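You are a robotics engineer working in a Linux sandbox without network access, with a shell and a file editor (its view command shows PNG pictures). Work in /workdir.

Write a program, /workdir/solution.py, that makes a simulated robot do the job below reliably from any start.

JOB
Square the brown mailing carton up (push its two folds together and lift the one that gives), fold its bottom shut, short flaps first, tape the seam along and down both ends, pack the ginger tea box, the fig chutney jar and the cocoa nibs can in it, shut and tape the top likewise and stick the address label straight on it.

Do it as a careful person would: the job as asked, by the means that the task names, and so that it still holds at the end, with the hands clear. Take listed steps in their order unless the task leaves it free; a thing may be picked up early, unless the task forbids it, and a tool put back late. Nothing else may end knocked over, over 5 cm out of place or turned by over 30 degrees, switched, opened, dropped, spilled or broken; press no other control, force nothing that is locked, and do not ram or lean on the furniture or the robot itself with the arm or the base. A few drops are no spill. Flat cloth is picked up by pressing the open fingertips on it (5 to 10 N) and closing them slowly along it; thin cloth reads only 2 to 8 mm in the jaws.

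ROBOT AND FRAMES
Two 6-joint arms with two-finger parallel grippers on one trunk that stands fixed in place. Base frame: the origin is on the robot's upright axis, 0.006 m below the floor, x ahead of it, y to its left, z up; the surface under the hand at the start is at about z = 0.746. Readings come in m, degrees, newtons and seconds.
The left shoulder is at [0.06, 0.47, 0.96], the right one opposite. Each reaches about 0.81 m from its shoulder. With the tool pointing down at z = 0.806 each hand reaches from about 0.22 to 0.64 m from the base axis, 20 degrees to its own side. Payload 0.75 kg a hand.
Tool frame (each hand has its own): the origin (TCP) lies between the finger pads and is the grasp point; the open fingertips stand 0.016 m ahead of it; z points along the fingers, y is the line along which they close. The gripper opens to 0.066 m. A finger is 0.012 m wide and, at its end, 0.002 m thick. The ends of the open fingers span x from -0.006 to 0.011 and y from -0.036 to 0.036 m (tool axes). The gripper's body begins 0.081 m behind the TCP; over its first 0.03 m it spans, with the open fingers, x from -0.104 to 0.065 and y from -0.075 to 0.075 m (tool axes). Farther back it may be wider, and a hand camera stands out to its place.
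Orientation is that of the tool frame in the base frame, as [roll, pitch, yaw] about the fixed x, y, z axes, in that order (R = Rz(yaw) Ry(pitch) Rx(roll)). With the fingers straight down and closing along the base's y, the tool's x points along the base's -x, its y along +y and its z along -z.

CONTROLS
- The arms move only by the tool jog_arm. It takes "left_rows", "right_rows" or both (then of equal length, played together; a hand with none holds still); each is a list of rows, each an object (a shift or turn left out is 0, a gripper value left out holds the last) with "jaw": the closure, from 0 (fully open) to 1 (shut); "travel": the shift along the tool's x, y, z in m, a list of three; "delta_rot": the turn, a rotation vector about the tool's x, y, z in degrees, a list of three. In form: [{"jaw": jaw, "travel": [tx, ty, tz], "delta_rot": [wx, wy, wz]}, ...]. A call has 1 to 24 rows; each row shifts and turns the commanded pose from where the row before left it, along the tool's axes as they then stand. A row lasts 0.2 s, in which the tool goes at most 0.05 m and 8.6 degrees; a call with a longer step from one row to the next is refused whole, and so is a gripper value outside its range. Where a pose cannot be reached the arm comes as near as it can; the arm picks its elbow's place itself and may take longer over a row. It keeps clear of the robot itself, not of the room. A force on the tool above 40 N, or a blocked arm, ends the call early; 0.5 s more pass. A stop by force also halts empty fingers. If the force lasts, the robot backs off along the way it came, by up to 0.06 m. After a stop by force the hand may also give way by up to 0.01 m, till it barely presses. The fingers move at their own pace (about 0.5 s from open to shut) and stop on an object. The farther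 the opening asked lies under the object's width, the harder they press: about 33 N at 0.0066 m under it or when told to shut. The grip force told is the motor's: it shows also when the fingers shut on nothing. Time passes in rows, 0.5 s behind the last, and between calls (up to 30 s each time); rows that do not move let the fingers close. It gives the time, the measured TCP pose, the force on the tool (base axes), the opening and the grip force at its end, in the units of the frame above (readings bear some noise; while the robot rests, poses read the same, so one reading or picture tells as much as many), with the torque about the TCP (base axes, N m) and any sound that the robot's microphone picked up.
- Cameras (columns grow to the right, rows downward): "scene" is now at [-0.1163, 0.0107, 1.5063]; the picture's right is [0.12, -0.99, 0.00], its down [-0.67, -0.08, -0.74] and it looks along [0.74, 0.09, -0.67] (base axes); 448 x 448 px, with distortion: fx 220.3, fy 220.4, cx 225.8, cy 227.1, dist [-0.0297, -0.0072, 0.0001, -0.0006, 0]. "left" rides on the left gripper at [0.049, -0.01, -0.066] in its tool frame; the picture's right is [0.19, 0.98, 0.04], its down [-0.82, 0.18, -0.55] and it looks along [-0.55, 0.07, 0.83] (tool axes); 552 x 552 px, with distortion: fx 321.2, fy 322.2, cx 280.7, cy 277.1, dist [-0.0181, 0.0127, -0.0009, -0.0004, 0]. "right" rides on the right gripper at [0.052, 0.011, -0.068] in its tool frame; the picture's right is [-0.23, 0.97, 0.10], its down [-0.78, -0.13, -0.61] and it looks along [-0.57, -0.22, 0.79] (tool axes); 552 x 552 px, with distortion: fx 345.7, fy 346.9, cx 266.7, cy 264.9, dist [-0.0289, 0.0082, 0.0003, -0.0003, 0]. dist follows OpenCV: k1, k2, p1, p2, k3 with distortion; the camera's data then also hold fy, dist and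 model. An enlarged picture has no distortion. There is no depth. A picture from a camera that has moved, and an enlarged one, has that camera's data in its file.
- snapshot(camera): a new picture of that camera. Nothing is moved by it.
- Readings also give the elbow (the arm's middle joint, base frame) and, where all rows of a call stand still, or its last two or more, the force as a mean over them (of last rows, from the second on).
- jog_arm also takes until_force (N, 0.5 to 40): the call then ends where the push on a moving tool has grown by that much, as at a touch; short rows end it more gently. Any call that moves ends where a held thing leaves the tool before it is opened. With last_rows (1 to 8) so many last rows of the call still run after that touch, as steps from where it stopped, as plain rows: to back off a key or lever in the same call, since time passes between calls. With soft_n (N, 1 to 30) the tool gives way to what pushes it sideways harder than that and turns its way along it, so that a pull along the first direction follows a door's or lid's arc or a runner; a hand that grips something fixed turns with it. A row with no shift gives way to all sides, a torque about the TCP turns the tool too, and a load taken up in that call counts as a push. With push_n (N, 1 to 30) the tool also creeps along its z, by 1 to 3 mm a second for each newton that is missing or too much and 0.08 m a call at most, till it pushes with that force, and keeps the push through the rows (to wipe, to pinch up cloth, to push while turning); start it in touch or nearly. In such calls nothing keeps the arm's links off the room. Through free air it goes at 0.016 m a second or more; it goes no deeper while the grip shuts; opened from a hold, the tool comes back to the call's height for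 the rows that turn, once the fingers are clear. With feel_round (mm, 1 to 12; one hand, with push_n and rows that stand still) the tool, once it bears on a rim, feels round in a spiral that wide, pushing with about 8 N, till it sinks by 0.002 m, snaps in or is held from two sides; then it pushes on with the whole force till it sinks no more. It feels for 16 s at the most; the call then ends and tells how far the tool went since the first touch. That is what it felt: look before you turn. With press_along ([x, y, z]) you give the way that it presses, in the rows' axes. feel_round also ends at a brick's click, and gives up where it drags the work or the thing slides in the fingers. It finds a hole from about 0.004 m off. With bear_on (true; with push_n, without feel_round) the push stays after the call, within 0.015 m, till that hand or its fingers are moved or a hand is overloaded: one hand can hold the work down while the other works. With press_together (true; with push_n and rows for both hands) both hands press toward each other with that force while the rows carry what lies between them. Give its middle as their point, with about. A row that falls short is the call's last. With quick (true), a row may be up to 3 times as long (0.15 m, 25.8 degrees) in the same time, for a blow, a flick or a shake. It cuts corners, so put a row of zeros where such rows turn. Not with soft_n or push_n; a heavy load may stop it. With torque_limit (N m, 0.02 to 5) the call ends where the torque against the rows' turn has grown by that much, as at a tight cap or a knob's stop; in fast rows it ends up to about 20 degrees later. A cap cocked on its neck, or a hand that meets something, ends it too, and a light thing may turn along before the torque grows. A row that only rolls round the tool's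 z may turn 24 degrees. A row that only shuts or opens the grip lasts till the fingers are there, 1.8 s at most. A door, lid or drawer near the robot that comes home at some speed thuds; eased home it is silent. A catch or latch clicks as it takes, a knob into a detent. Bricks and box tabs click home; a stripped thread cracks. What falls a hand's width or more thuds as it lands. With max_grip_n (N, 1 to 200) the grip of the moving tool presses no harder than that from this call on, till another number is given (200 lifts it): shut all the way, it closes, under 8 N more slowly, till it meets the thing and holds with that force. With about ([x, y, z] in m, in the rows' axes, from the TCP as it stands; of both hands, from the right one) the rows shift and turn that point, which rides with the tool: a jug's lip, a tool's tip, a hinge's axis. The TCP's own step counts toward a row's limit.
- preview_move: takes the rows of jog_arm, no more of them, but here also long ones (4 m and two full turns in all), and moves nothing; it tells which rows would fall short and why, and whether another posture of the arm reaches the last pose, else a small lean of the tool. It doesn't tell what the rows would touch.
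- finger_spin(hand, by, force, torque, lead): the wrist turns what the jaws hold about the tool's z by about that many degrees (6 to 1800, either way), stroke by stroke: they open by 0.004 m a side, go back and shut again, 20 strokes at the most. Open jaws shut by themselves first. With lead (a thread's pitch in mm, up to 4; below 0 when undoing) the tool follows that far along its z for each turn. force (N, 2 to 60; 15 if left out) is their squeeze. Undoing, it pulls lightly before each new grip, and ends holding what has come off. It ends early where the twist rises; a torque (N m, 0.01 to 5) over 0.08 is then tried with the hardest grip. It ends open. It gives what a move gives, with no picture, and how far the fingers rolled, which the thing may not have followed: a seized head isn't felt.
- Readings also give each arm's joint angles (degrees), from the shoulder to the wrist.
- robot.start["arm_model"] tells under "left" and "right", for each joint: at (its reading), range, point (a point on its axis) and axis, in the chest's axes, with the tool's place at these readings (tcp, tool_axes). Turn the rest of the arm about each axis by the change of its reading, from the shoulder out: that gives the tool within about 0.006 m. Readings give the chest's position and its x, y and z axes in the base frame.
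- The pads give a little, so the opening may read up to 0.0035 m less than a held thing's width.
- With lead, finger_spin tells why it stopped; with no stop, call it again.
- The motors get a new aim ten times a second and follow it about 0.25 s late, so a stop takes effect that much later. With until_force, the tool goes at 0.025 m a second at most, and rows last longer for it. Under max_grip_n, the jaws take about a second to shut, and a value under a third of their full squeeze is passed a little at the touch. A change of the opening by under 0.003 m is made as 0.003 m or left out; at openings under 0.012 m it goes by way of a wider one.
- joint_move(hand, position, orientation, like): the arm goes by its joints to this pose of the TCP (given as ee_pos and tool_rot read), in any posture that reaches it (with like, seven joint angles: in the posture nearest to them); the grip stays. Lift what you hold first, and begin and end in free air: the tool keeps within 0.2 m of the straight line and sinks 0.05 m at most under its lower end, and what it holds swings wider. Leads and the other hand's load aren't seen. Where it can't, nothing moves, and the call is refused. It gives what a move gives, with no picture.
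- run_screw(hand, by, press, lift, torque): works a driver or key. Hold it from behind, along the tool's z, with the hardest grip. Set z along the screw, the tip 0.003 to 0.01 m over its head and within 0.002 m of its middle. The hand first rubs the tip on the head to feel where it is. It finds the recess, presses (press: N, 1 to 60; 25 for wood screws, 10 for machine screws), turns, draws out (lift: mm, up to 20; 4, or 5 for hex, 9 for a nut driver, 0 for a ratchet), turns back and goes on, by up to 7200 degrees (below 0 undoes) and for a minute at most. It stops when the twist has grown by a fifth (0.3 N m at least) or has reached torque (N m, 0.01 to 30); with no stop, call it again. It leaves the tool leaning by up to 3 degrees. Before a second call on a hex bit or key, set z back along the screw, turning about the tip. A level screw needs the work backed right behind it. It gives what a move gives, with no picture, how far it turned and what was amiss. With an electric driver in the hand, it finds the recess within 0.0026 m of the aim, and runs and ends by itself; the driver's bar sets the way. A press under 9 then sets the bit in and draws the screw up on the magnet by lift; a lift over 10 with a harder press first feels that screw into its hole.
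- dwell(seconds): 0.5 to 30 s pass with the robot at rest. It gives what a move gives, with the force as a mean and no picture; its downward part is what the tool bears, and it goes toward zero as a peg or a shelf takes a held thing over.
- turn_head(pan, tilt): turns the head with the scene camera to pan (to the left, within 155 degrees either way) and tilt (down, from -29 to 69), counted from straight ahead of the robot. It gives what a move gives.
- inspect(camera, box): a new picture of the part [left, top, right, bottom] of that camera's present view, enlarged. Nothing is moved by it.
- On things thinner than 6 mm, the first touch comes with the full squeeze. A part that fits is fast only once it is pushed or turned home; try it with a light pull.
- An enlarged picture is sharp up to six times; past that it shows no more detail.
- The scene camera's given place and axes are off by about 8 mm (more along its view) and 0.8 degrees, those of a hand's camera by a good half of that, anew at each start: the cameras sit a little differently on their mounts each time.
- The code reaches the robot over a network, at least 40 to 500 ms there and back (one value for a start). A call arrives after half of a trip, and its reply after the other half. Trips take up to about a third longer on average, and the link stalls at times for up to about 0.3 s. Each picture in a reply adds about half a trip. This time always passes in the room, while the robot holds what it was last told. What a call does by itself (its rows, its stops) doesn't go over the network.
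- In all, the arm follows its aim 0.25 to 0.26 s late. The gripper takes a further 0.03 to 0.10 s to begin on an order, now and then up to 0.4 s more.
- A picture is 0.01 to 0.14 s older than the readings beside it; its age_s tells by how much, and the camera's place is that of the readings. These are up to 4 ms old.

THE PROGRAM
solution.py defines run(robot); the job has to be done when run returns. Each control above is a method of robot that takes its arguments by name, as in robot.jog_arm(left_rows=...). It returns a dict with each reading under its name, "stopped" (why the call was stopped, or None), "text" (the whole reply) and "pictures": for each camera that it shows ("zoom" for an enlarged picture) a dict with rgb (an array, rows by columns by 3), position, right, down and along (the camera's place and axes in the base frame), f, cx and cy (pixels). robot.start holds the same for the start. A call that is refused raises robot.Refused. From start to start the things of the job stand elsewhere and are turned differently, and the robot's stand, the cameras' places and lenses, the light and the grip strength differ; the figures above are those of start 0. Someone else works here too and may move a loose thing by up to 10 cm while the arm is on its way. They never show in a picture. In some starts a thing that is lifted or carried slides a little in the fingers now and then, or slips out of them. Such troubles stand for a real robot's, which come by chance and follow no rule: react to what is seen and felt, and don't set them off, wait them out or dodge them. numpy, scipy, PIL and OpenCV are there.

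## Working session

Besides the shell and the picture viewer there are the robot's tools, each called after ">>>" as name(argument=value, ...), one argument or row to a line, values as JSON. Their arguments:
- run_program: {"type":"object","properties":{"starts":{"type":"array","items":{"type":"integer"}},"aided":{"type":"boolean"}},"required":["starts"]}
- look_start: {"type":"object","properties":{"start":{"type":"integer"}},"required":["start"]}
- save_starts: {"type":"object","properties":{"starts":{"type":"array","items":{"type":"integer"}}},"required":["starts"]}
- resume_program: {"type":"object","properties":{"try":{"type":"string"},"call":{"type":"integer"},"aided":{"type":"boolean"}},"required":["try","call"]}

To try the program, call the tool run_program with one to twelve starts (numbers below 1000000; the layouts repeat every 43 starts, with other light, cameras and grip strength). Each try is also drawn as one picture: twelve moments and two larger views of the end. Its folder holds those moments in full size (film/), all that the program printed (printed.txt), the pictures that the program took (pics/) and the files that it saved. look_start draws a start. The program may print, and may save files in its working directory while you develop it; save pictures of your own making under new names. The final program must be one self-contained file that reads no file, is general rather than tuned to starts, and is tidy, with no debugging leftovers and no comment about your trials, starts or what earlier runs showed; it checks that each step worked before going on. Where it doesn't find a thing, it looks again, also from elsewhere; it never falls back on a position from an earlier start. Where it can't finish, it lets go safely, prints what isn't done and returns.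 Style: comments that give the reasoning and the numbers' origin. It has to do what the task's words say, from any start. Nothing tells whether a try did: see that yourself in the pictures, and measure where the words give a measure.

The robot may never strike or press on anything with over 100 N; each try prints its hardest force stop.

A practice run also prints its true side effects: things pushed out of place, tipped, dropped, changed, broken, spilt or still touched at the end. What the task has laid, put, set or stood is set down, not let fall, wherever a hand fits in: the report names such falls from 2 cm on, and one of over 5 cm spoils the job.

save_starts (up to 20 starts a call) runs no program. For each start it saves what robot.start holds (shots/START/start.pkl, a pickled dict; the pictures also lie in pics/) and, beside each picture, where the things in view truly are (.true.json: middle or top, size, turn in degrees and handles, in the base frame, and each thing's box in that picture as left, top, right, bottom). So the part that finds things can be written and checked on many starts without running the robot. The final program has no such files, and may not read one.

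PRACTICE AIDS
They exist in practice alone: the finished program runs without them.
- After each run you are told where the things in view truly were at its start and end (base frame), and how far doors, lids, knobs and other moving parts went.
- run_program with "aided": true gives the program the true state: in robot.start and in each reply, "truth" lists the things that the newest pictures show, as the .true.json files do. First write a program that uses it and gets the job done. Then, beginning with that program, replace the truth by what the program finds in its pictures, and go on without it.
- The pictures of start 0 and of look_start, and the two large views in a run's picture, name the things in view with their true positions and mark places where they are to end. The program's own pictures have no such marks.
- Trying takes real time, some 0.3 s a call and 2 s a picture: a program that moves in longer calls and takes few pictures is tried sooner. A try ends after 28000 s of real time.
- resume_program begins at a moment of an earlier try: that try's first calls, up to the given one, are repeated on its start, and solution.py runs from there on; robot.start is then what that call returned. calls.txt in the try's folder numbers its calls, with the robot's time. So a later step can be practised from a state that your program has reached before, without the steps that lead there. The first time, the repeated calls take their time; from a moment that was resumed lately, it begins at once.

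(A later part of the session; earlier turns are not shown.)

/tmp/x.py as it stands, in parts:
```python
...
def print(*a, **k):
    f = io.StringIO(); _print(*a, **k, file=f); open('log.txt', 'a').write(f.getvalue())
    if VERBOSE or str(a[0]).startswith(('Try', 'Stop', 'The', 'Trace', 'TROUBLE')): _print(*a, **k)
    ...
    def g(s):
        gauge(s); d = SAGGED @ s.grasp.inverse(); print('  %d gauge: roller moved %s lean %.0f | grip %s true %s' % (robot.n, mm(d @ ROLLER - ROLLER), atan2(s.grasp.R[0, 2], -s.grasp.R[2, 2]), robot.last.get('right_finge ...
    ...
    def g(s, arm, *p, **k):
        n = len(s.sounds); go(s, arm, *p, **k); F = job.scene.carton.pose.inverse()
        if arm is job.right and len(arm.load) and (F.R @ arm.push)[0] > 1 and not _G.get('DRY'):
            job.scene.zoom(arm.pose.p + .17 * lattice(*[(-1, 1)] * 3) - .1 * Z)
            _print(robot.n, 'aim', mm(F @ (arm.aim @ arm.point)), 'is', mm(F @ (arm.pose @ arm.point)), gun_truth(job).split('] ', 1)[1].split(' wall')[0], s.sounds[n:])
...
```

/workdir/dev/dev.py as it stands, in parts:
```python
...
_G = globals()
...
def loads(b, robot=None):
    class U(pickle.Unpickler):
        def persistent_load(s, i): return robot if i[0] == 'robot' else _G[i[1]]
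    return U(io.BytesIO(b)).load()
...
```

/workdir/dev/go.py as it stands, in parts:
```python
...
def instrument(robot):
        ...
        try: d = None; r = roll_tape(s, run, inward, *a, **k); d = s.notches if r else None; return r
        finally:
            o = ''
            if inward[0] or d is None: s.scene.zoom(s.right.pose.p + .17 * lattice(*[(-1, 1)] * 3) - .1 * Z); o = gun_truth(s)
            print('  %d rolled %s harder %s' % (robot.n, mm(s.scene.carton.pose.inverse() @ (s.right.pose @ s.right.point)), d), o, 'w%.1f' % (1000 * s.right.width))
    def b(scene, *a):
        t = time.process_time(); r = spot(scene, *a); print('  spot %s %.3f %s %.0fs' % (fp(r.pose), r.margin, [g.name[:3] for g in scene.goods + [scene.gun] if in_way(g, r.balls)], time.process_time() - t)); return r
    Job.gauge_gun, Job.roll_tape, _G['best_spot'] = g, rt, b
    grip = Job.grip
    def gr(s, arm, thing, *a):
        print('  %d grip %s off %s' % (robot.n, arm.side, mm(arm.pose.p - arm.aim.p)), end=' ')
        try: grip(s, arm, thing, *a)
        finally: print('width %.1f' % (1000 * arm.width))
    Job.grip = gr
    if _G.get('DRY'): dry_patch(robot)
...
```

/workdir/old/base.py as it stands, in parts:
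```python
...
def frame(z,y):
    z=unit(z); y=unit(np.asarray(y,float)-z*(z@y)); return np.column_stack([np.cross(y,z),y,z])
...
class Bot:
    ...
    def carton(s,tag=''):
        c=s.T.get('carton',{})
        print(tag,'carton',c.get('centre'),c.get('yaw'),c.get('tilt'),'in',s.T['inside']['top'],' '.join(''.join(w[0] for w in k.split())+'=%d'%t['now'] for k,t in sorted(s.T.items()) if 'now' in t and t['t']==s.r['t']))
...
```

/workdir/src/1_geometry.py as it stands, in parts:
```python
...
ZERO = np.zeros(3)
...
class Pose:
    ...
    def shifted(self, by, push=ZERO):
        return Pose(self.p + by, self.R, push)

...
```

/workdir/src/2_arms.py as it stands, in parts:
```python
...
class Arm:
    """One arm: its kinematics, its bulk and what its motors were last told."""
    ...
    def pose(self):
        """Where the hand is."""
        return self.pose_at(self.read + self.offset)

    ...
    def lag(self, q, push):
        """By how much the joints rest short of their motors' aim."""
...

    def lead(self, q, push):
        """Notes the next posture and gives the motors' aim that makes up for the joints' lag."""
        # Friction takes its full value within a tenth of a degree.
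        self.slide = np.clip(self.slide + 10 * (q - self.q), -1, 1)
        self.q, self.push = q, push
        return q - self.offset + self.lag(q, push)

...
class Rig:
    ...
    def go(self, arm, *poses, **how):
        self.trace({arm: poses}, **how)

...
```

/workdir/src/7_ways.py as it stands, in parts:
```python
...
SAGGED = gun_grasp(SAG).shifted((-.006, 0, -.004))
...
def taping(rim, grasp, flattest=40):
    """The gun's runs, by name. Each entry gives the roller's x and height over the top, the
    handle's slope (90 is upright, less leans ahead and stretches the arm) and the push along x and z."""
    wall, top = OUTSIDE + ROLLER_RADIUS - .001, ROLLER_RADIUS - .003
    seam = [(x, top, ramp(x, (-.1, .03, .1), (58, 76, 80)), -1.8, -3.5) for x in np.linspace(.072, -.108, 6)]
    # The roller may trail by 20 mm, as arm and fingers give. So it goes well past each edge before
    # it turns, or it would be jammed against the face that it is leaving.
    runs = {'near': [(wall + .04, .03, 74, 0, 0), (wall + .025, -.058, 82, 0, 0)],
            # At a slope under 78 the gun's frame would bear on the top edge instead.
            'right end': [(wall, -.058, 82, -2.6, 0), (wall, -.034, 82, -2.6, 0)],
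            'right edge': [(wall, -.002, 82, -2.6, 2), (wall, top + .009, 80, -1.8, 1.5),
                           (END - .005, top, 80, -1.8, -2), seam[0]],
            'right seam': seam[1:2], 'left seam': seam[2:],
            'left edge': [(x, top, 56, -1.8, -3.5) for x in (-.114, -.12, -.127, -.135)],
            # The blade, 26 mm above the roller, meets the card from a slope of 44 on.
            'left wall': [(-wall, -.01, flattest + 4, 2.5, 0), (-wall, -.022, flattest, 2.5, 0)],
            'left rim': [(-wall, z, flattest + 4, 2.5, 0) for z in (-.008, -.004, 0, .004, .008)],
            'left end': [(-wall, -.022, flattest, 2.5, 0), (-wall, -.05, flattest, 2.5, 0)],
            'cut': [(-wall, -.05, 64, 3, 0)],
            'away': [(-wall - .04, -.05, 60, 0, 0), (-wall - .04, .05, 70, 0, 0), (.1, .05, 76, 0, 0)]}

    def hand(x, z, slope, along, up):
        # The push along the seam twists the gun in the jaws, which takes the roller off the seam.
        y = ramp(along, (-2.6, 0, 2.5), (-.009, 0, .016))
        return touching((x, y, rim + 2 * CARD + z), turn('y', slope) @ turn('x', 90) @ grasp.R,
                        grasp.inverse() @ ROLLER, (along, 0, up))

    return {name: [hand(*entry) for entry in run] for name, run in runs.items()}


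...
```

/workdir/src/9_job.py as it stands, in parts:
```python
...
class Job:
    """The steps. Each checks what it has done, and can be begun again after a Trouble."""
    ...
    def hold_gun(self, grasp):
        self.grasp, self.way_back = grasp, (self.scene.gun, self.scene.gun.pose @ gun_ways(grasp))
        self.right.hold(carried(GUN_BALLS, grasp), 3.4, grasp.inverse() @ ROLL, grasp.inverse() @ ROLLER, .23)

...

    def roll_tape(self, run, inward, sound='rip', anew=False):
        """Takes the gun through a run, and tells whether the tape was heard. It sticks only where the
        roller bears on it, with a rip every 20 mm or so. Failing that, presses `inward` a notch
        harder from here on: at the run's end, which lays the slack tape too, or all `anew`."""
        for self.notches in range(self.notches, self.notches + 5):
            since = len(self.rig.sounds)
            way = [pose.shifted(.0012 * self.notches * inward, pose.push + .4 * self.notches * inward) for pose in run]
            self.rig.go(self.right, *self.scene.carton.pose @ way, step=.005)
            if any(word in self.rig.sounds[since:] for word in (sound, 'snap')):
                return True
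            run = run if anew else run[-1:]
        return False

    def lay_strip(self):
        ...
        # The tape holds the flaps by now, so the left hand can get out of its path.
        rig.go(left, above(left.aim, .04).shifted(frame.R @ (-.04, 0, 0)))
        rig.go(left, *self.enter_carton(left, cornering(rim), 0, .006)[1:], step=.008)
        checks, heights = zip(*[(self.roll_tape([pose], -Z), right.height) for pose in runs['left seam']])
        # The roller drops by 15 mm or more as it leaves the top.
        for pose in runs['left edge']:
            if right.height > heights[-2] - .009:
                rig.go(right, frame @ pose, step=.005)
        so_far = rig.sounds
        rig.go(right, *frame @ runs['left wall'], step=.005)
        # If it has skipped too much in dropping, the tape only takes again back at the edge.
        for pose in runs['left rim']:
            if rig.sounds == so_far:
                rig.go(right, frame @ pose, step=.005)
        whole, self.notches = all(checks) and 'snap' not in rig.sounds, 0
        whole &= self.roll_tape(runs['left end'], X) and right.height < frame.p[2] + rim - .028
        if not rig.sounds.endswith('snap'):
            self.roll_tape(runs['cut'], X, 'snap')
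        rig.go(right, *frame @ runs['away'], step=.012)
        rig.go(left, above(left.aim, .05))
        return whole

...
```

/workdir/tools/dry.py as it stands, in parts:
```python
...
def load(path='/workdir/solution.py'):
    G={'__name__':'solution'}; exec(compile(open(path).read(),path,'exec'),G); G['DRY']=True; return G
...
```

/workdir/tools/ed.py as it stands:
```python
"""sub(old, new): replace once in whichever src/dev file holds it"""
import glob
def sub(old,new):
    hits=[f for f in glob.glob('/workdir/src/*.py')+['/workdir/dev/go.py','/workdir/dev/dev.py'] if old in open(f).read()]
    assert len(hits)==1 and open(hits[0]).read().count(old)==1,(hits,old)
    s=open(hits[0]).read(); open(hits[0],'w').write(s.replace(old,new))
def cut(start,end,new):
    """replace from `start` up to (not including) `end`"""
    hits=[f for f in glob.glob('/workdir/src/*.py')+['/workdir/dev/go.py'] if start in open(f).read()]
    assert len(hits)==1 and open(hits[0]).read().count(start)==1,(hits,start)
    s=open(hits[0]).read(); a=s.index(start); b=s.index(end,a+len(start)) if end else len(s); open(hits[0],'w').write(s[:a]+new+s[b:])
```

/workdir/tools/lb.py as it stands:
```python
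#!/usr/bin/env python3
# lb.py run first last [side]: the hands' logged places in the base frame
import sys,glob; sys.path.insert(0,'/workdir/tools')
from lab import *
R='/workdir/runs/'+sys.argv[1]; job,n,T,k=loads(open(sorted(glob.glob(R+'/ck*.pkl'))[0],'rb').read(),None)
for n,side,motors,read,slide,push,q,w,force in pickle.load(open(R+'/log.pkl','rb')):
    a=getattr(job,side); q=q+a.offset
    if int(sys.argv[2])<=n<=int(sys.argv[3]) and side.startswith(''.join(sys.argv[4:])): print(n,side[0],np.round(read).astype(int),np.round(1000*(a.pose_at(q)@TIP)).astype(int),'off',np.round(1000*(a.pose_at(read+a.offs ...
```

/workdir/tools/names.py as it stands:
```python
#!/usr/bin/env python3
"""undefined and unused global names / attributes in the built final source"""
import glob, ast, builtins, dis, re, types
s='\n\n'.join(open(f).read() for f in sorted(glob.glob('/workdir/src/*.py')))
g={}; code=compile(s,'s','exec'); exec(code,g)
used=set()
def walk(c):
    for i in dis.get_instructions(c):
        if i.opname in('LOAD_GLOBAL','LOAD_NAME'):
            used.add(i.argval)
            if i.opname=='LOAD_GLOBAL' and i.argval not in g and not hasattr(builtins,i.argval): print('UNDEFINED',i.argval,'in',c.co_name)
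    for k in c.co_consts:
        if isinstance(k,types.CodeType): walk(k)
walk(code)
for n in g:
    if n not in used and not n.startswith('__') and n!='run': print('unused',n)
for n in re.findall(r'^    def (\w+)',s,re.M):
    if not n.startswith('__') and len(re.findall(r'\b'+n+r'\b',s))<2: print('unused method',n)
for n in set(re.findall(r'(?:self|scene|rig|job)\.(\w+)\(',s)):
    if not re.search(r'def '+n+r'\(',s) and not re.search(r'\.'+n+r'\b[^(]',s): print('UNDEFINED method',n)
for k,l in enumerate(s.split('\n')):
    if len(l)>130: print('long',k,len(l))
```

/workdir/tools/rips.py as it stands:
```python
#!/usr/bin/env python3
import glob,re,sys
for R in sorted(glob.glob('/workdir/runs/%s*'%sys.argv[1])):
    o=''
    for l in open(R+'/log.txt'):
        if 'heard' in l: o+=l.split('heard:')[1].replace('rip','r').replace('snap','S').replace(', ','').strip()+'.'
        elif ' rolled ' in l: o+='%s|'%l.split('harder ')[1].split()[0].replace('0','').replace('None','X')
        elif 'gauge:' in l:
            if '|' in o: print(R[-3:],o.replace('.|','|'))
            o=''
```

>>> resume_program(
  try="099_start93",
  call=280,
  aided=true,
)

```text
start 93: the program ran to its end; ended at 960 s after 69 calls; force stops 0; side effects: none; picture: runs/101_start93/film.png
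truly, at the start (base frame, m): brown mailing carton middle [0.357, -0.229, 0.748], turned -100.0 degrees; ginger tea box middle [0.3, 0.059, 0.775], turned 54.0 degrees; brown mailing carton inside top [0.313, -0.221, 0.825], turned -100.0 degrees; fig chutney jar middle [0.397, -0.012, 0.78], turned -106.0 degrees; cocoa nibs can middle [0.397, 0.07, 0.782], turned -91.0 degrees; address label middle [0.55, 0.031, 0.822], turned -98.0 degrees; brown mailing carton back wall middle [0.332, -0.376, 0.758], turned to 178.0 degrees (shut 90.0, open 0.0); brown mailing carton back bottom flap middle [0.244, -0.362, 0.758], turned to 0.0 degrees (shut 90.0, open 0.0); brown mailing carton back top flap middle [0.419, -0.391, 0.758], turned to 0.0 degrees (shut 90.0, open 0.0); label feeder middle [0.576, 0.028, 0.784], turned -98.0 degrees; brown mailing carton left wall middle [0.362, -0.194, 0.755], turned to 2.0 degrees (shut 90.0, open 0.0); brown mailing carton front bottom flap middle [0.269, -0.214, 0.748], turned to 0.0 degrees (shut 90.0, open 0.0); brown mailing carton front top flap middle [0.444, -0.243, 0.748], turned to 0.0 degrees (shut 90.0, open 0.0); brown mailing carton left bottom flap middle [0.279, -0.18, 0.755], turned to 0.0 degrees (shut 90.0, open 0.0); brown mailing carton left top flap middle [0.446, -0.208, 0.755], turned to 0.0 degrees (shut 90.0, open 0.0); carton leaflet middle [0.67, -0.384, 0.879], turned -108.0 degrees
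truly, at the end (base frame, m): brown mailing carton middle [0.425, -0.194, 0.799], turned -74.0 degrees; ginger tea box middle [0.368, -0.237, 0.782], turned 2.0 degrees; fig chutney jar middle [0.301, -0.203, 0.785], turned 109.0 degrees; cocoa nibs can middle [0.354, -0.168, 0.789], turned -101.0 degrees; address label middle [0.55, 0.031, 0.822], turned -98.0 degrees; brown mailing carton front top flap middle [0.388, -0.204, 0.85], turned to 90.2 degrees (shut 90.0, open 0.0); brown mailing carton left top flap middle [0.331, -0.144, 0.846], turned to 89.9 degrees (shut 90.0, open 0.0); brown mailing carton back top flap middle [0.314, -0.225, 0.85], turned to 90.2 degrees (shut 90.0, open 0.0); brown mailing carton left wall middle [0.321, -0.107, 0.799], turned to 89.9 degrees (shut 90.0, open 0.0); brown mailing carton right top flap middle [0.371, -0.285, 0.846], turned to 89.9 degrees (shut 90.0, open 0.0); brown mailing carton left bottom flap middle [0.331, -0.144, 0.752], turned to 89.7 degrees (shut 90.0, open 0.0); brown mailing carton front bottom flap middle [0.388, -0.204, 0.748], turned to 90.0 degrees (shut 90.0, open 0.0); red tape gun middle [0.251, -0.643, 0.776], turned -4.0 degrees; brown mailing carton back wall middle [0.277, -0.235, 0.799], turned to 90.1 degrees (shut 90.0, open 0.0); brown mailing carton right wall middle [0.381, -0.322, 0.799], turned to 89.9 degrees (shut 90.0, open 0.0); label feeder middle [0.576, 0.028, 0.784], turned -98.0 degrees
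truly, parts that move: brown mailing carton back wall turns from 90 (shut) to 0 (open) degrees: 178 at the start, 45 to 178 on the way, 90.1 at the end; brown mailing carton back bottom flap turns from 90 (shut) to 0 (open) degrees: 0 at the start, 0 to 90.3 on the way, 90 at the end; brown mailing carton back top flap turns from 90 (shut) to 0 (open) degrees: 0 at the start, -0.2 to 90.3 on the way, 90.2 at the end; brown mailing carton left wall turns from 90 (shut) to 0 (open) degrees: 2 at the start, 2 to 135 on the way, 89.9 at the end; brown mailing carton front bottom flap turns from 90 (shut) to 0 (open) degrees: 0 at the start, 0 to 90.3 on the way, 90 at the end; brown mailing carton front top flap turns from 90 (shut) to 0 (open) degrees: 0 at the start, -0.3 to 90.3 on the way, 90.2 at the end; brown mailing carton left bottom flap turns from 90 (shut) to 0 (open) degrees: 0 at the start, 0 to 94.4 on the way, 89.7 at the end; brown mailing carton left top flap turns from 90 (shut) to 0 (open) degrees: 0 at the start, 0 to 95.3 on the way, 89.9 at the end
311 aim [-125   16   83] is [-120   10   84] slope 40 side -4 roller [-120    3   73] 
313 aim [-125   16   96] is [-117   12   97] slope 45 side -4 roller [-121    5   84] 
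315 aim [-125   16  101] is [-118   10  101] slope 45 side -4 roller [-121    2   89] 
317 aim [-125   16  105] is [-118   11  104] slope 45 side -4 roller [-121    5   94] 
319 aim [-125   16  109] is [-118   11  107] slope 45 side -4 roller [-121    5   95] 
321 aim [-125   16  113] is [-117   12  113] slope 45 side -4 roller [-120    5  101] 
323 aim [-125   16   54] is [-118    9   56] slope 41 side -4 roller [-121    2   43] 
325 aim [-124   16   54] is [-117    9   55] slope 41 side -4 roller [-120    2   40] 
327 aim [-122   16   54] is [-117    8   56] slope 42 side -4 roller [-120    2   40] 
329 aim [-121   16   54] is [-114    8   57] slope 42 side -4 roller [-119    0   39] 
331 aim [-120   16   54] is [-111    8   58] slope 43 side -4 roller [-118    1   35] heard: snap, rip
334 aim [-120   16   54] is [-111   14   68] slope 71 side -3 roller [-135    6   47] heard: snap
The end
```

```bash
cd /workdir && cat > /tmp/a.py <<'E'
import sys,glob,re; sys.path.insert(0,'tools')
from lab import *
for R in sorted(glob.glob('runs/099_start10*')+glob.glob('runs/099_start9[36]')+glob.glob('runs/10[01]_*')):
    job,n,T,k=loads(open(glob.glob(re.sub(r'/\d+_','/099_',R)+'/ck04*')[0],'rb').read(),None); a=job.right; job.hold_gun(SAGGED); a.give=0; F=job.scene.carton.pose
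    H={int(m[1]):m[2].replace('rip','r').replace('snap','S').replace(', ','') for m in re.finditer(r'TXT (\d+) heard: (.*)',open(R+'/log.txt').read())}
    o='';last=0
    for n,side,motors,read,slide,push,q,w,force in pickle.load(open(R+'/log.pkl','rb')):
        p=F.R.T@push
        if side=='right' and w>3 and p[0]>2 and abs(p[2])<.1:
            a.slide=slide; q=q+a.offset; l0=a.lag(q,ZERO); g=a.lag(q,F.R@X)-l0; d=motors-read-l0
            if n>last+6: o+='\n'+R[5:]+' '
            last=n; o+=' %.1f:%.1f%s'%(p[0],d[5]/g[5],H.get(n,''))
    print(o[1:])
print(g, d)
E
OMP_NUM_THREADS=1 python3 /tmp/a.py
```

```text
099_start100  2.5:4.6rr 2.5:3.3r 3.0:2.1S
099_start100  2.5:0.9 2.5:1.6 2.9:1.6 3.3:1.6 3.7:1.9 4.1:1.9 4.6:1.9S
099_start100  2.5:2.2r 2.5:1.7rSr 3.0:1.3S
099_start101  2.5:4.8rr 2.5:2.7r 3.0:3.3S
099_start101  2.5:3.1rr 2.5:2.7r 3.0:2.6SrS
099_start102  2.5:0.2 2.5:0.3 2.9:0.5 3.3:0.9 3.7:1.3 4.1:1.3 4.6:1.7S
099_start102  2.5:2.7rr 2.5:1.8r 3.0:0.4S
099_start102  2.5:5.4rr 2.5:4.3rSr 3.0:3.3S
099_start103  2.5:1.6r 2.5:-0.2r 3.0:0.9S
099_start93  2.5:2.9rr 2.5:3.2r 3.0:3.3S
099_start93  2.5:1.4 2.5:1.3 2.9:1.5 3.3:1.9 3.7:2.4 4.1:2.3Sr 4.6:1.6rS
099_start96  2.5:2.0r 2.5:1.6r 3.0:1.6S
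099_start96  2.5:0.9r 2.5:0.1 2.9:1.2 3.3:1.9 3.7:2.0Sr 4.2:2.4S
099_start96  2.5:1.1 2.5:0.8 2.9:1.1 3.3:1.3 3.7:1.4 4.1:1.6Sr 4.6:1.7rS
100_start102  2.5:1.1 2.5:0.8 2.5:1.0 2.5:0.8 2.5:0.9 2.5:0.5 2.5:0.3 2.9:0.9 3.3:1.1 3.7:1.2 4.1:1.3 4.6:2.3 5.0:2.8 5.4:3.1 5.8:3.5 6.2:3.8
101_start93  2.5:1.3 2.5:0.8 2.5:1.0 2.5:1.3 2.5:1.7 2.5:1.0 2.5:1.1 2.9:1.3 3.3:1.4 3.7:1.8 4.1:2.1Sr 4.6:1.3S
[-0.1357  0.0283  0.087  -0.0761  0.4321 -0.8773] [-1.1117  0.9925  0.7482  0.113   0.7642 -1.1445]
```

```bash
cd /workdir && cat > /tmp/e.py <<'E'
import sys; sys.path.insert(0,'tools')
from ed import *
cut('''            'left wall': [(-wall''','''            'cut':''','''            'left wall': [(-wall, -.008, flattest + 2, 2.5, 0), (-wall, -.018, flattest, 2.5, 0)],
            'left end': [(-wall, -.048, flattest, 2.5, 0)],
''')
cut('''        so_far = rig.sounds''','''        whole &= ''','''        # The gun has up to 15 mm of play this way round, so go on till the roller is felt to bear.
        for self.notches in range(8):
            self.press(runs['left wall'][:1], X)
            if right.felt(frame.R @ X) > 2.4:
                break
        self.press(runs['left wall'][1:], X)
        whole = all(checks) and 'snap' not in rig.sounds
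''')
sub('''            way = [pose.shifted(.0012 * self.notches * inward, pose.push + .4 * self.notches * inward) for pose in run]
            self.rig.go(self.right, *self.scene.carton.pose @ way, step=.005)
''','''            self.press(run, inward)
''')
sub('''    def roll_tape(self''','''    def press(self, run, inward):
        way = [pose.shifted(.0012 * self.notches * inward, pose.push + .4 * self.notches * inward) for pose in run]
        self.rig.go(self.right, *self.scene.carton.pose @ way, step=.005)

    def roll_tape(self''')
sub('''    def lead(self, q, push):''','''    def felt(self, direction):
        """The push that way, by the lag of the last joint: it is the softest, with the least friction."""
        free, pushing = (self.lag(self.q, push)[5] for push in (ZERO, direction))
        return (self.motors[5] - self.read[5] - free) / (pushing - free)

    def lead(self, q, push):''')
sub('''    grip = Job.grip
''','''    grip, felt = Job.grip, Arm.felt
    def fe(s, d): r = 9 if _G.get('DRY') else felt(s, d); print('  %d felt %.1f' % (robot.n, r)); return r
    Arm.felt = fe
''')
E
python3 /tmp/e.py; sed -i "s/        elif ' rolled ' in l/        elif ' felt ' in l: o+='<%s>'%l.split()[-1]\n        elif ' rolled ' in l/" tools/rips.py; sed -n '/== 12/,/n=426/p' runs/099_start101/log.txt | cut -c1-150 | head -9; sed -n '/== 2/,/n=180/p' runs/099_start99/log.txt | cut -c1-170; ls runs/099_start101/fit39*; OMP_NUM_THREADS=1 tools/lb.py 099_start99 150 170 | grep -v "P \[0 0 0\]"
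```

```text
== 12 stick the label on n=387 t=1143
  389 look feeder q0.84 (0.518 0.033 -119) moved [0 0]  err [-3  0] -1 
  394 enter left 0.009 #0 [ -65.   42.   71. -105.    8.   18.] ['take_label', 'enter_carton']
  396 look label q0.66 (0.528 0.051 -28) moved [32  6]  true [0.343, -0.231, 0.935] -163.0 [0.905, 0.964]
TROUBLE n=396 label take_label: the label has stayed on the feeder
Trying again, as the label has stayed on the feeder.
  404 look feeder q0.38 (0.518 0.034 -119) moved [0 0]  err [ 219 -407] 61 
  405 look feeder q0.38 (0.518 0.034 -118) moved [0 0]  err [ 219 -407] 62 
  406 look feeder q0.39 (0.518 0.033 -119) moved [-1  0]  err [ 219 -408] 61 
== 2 stand it up n=140 t=381
  148 look standing_carton q0.85 (0.343 -0.217 -77) moved [-7 -2] skew=93.6 left=0.469 right=-2.44 near=0.701 far=-3.46
        true tilt 90 yaw -77.0 mid [ 0.349 -0.214  0.873] bbf=0 btf=0 bw=88 fbf=0 lbf=1 ltf=-0 lw=92 rbf=0 rtf=0 rw=92
== 3 fold the bottom shut n=148 t=404
  149 look standing_carton q0.85 (0.343 -0.217 -77) moved [0 0] skew=94 near=0.306 far=-6.07
        true tilt 90 yaw -77.0 mid [ 0.349 -0.214  0.873] bbf=0 btf=0 bw=88 fbf=0 lbf=1 ltf=-0 lw=92 rbf=0 rtf=0 rw=92
  160 enter left 0.011 #1 [-52.  45.  42. -31.  43. -51.] ['<genexpr>', 'enter_carton']
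  170 look standing_carton q0.41 (0.336 -0.234 -85) moved [ -8 -18] skew=99.3 near=-3.54 far=-4.24
        true tilt 90 yaw -49.0 mid [ 0.448 -0.218  0.873] bbf=-2 btf=1 bw=112 fbf=-0 ftf=1 lbf=3 ltf=-1 lw=68 rbf=10 rw=68
  171 look standing_carton q0.75 (0.449 -0.219 -50) moved [105  -2] skew=72.1 near=1.52 far=2.72
        true tilt 90 yaw -49.0 mid [ 0.448 -0.218  0.873] bbf=-2 btf=1 bw=112 fbf=-0 ftf=1 lbf=3 ltf=-1 lw=68 rbf=10 rw=68
  172 look standing_carton q0.76 (0.446 -0.218 -50) moved [-2  1] skew=72.1 near=-1.41 far=4.97
        true tilt 90 yaw -49.0 mid [ 0.448 -0.218  0.873] bbf=-2 btf=1 bw=112 fbf=-0 ftf=1 lbf=3 ltf=-1 lw=68 rbf=10 rw=68
TROUBLE n=172 fold: the carton has slid away from under the fingers
Trying again, as the carton has slid away from under the fingers.
  179 look standing_carton q0.77 (0.446 -0.218 -50) moved [0 0] skew=72.2 near=-1.13 far=4.74
        true tilt 90 yaw -49.0 mid [ 0.448 -0.218  0.873] fbf=-0
  180 enter right -0.027 #0 [ -1.  73.  11.  79. 132. -93.] ['settle', 'roll']
TROUBLE n=180 fold settle roll enter: the right hand has no room or no reach for its way
runs/099_start101/fit396_label.jpg
153 l [-62  38  77 -28  24 -49] [ 343 -122  899] off [-4  1 -7] P [ 0  0 -2] F [ 2 -3  4]
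153 r [38 13 95  0 70 26] [ 383 -220  923] off [ 1  2 10] P [ 0  0 -2] F [3 1 5]
154 r [40 15 96  0 67 28] [ 381 -209  904] off [ 0  4 10] P [ 0  0 -2] F [2 2 6]
157 l [-68  42  65 -11  30 -69] [ 305 -169  928] off [ -2   5 -15] P [ 0  0 -4] F [ 0 -2  4]
158 r [40 15 96  0 66 28] [ 381 -209  904] off [0 3 8] P [ 0  0 -2] F [-1  0  3]
163 r [ 53 -11 130  -5  37 132] [ 283 -198  918] off [-1  0  6] P [ 0  0 -4] F [0 1 6]
164 r [ 53 -11 130  -5  36 132] [ 283 -198  918] off [ 0 -1  4] P [ 0  0 -4] F [-2 -2  1]
168 r [ 53 -11 130  -5  36 132] [ 283 -198  918] off [-1 -1  3] P [ 0  0 -4] F [-3  1  4]
```

```bash
cd /workdir && wc -l src/* && cat tools/mk.sh tools/dryall.sh tools/x.sh && ls runs | tail -20
```

```text
   144 src/1_geometry.py
   338 src/2_arms.py
   167 src/3_pictures.py
   194 src/4_things.py
   118 src/5_calibration.py
   180 src/6_scene.py
   271 src/7_ways.py
   159 src/8_plan.py
   488 src/9_job.py
  2059 total
#!/bin/bash
# mk.sh [dev script] [checkpoint]: builds solution.py; without arguments the final program
cd /workdir; python3 - "$@" <<'P'
import sys,glob,base64,zlib
s='\n\n'.join(open(f).read().strip('\n')+'\n' for f in sorted(glob.glob('src/*.py')))
if len(sys.argv)>1:
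    s+=open('dev/dev.py').read()
    if len(sys.argv)>2: s+="\nSTATE=%r\n"%base64.b64encode(zlib.compress(open(sys.argv[2],'rb').read())).decode()
    s+=open(sys.argv[1]).read()
open('solution.py','w').write(s)
P
python3 -m py_compile solution.py
tools/names.py
#!/bin/bash
cd /workdir; tools/mk.sh dev/go.py; export OMP_NUM_THREADS=1; rm -f /tmp/dry/*/log.txt; echo ${@:-16 2 43 44 89 90 91 92 93 51 9 96 97 55} | tr ' ' '\n' | xargs -P2 -I{} sh -c 'tools/dry.py {} > /tmp/dry_{}.txt 2>&1; cat /tmp/dry_{}.txt' | grep -v "^The end\|^Stopped" | cut -c1-200
#!/bin/bash
# x.sh checkpoint [LAST] < extra code: dev build with extra code, and a dry run
cd /workdir; (cat dev/go.py; echo "LAST = ${2:-99}"; cat) > /tmp/x.py; tools/mk.sh /tmp/x.py $1; OMP_NUM_THREADS=1 tools/dry.py 16 | tail -${3:-3}
092_start96
092_start97
093_start94
094_start94
095_start95
096_start93
097_start96
098_start96
099_start100
099_start101
099_start102
099_start103
099_start86
099_start92
099_start93
099_start96
099_start98
099_start99
100_start102
101_start93
```

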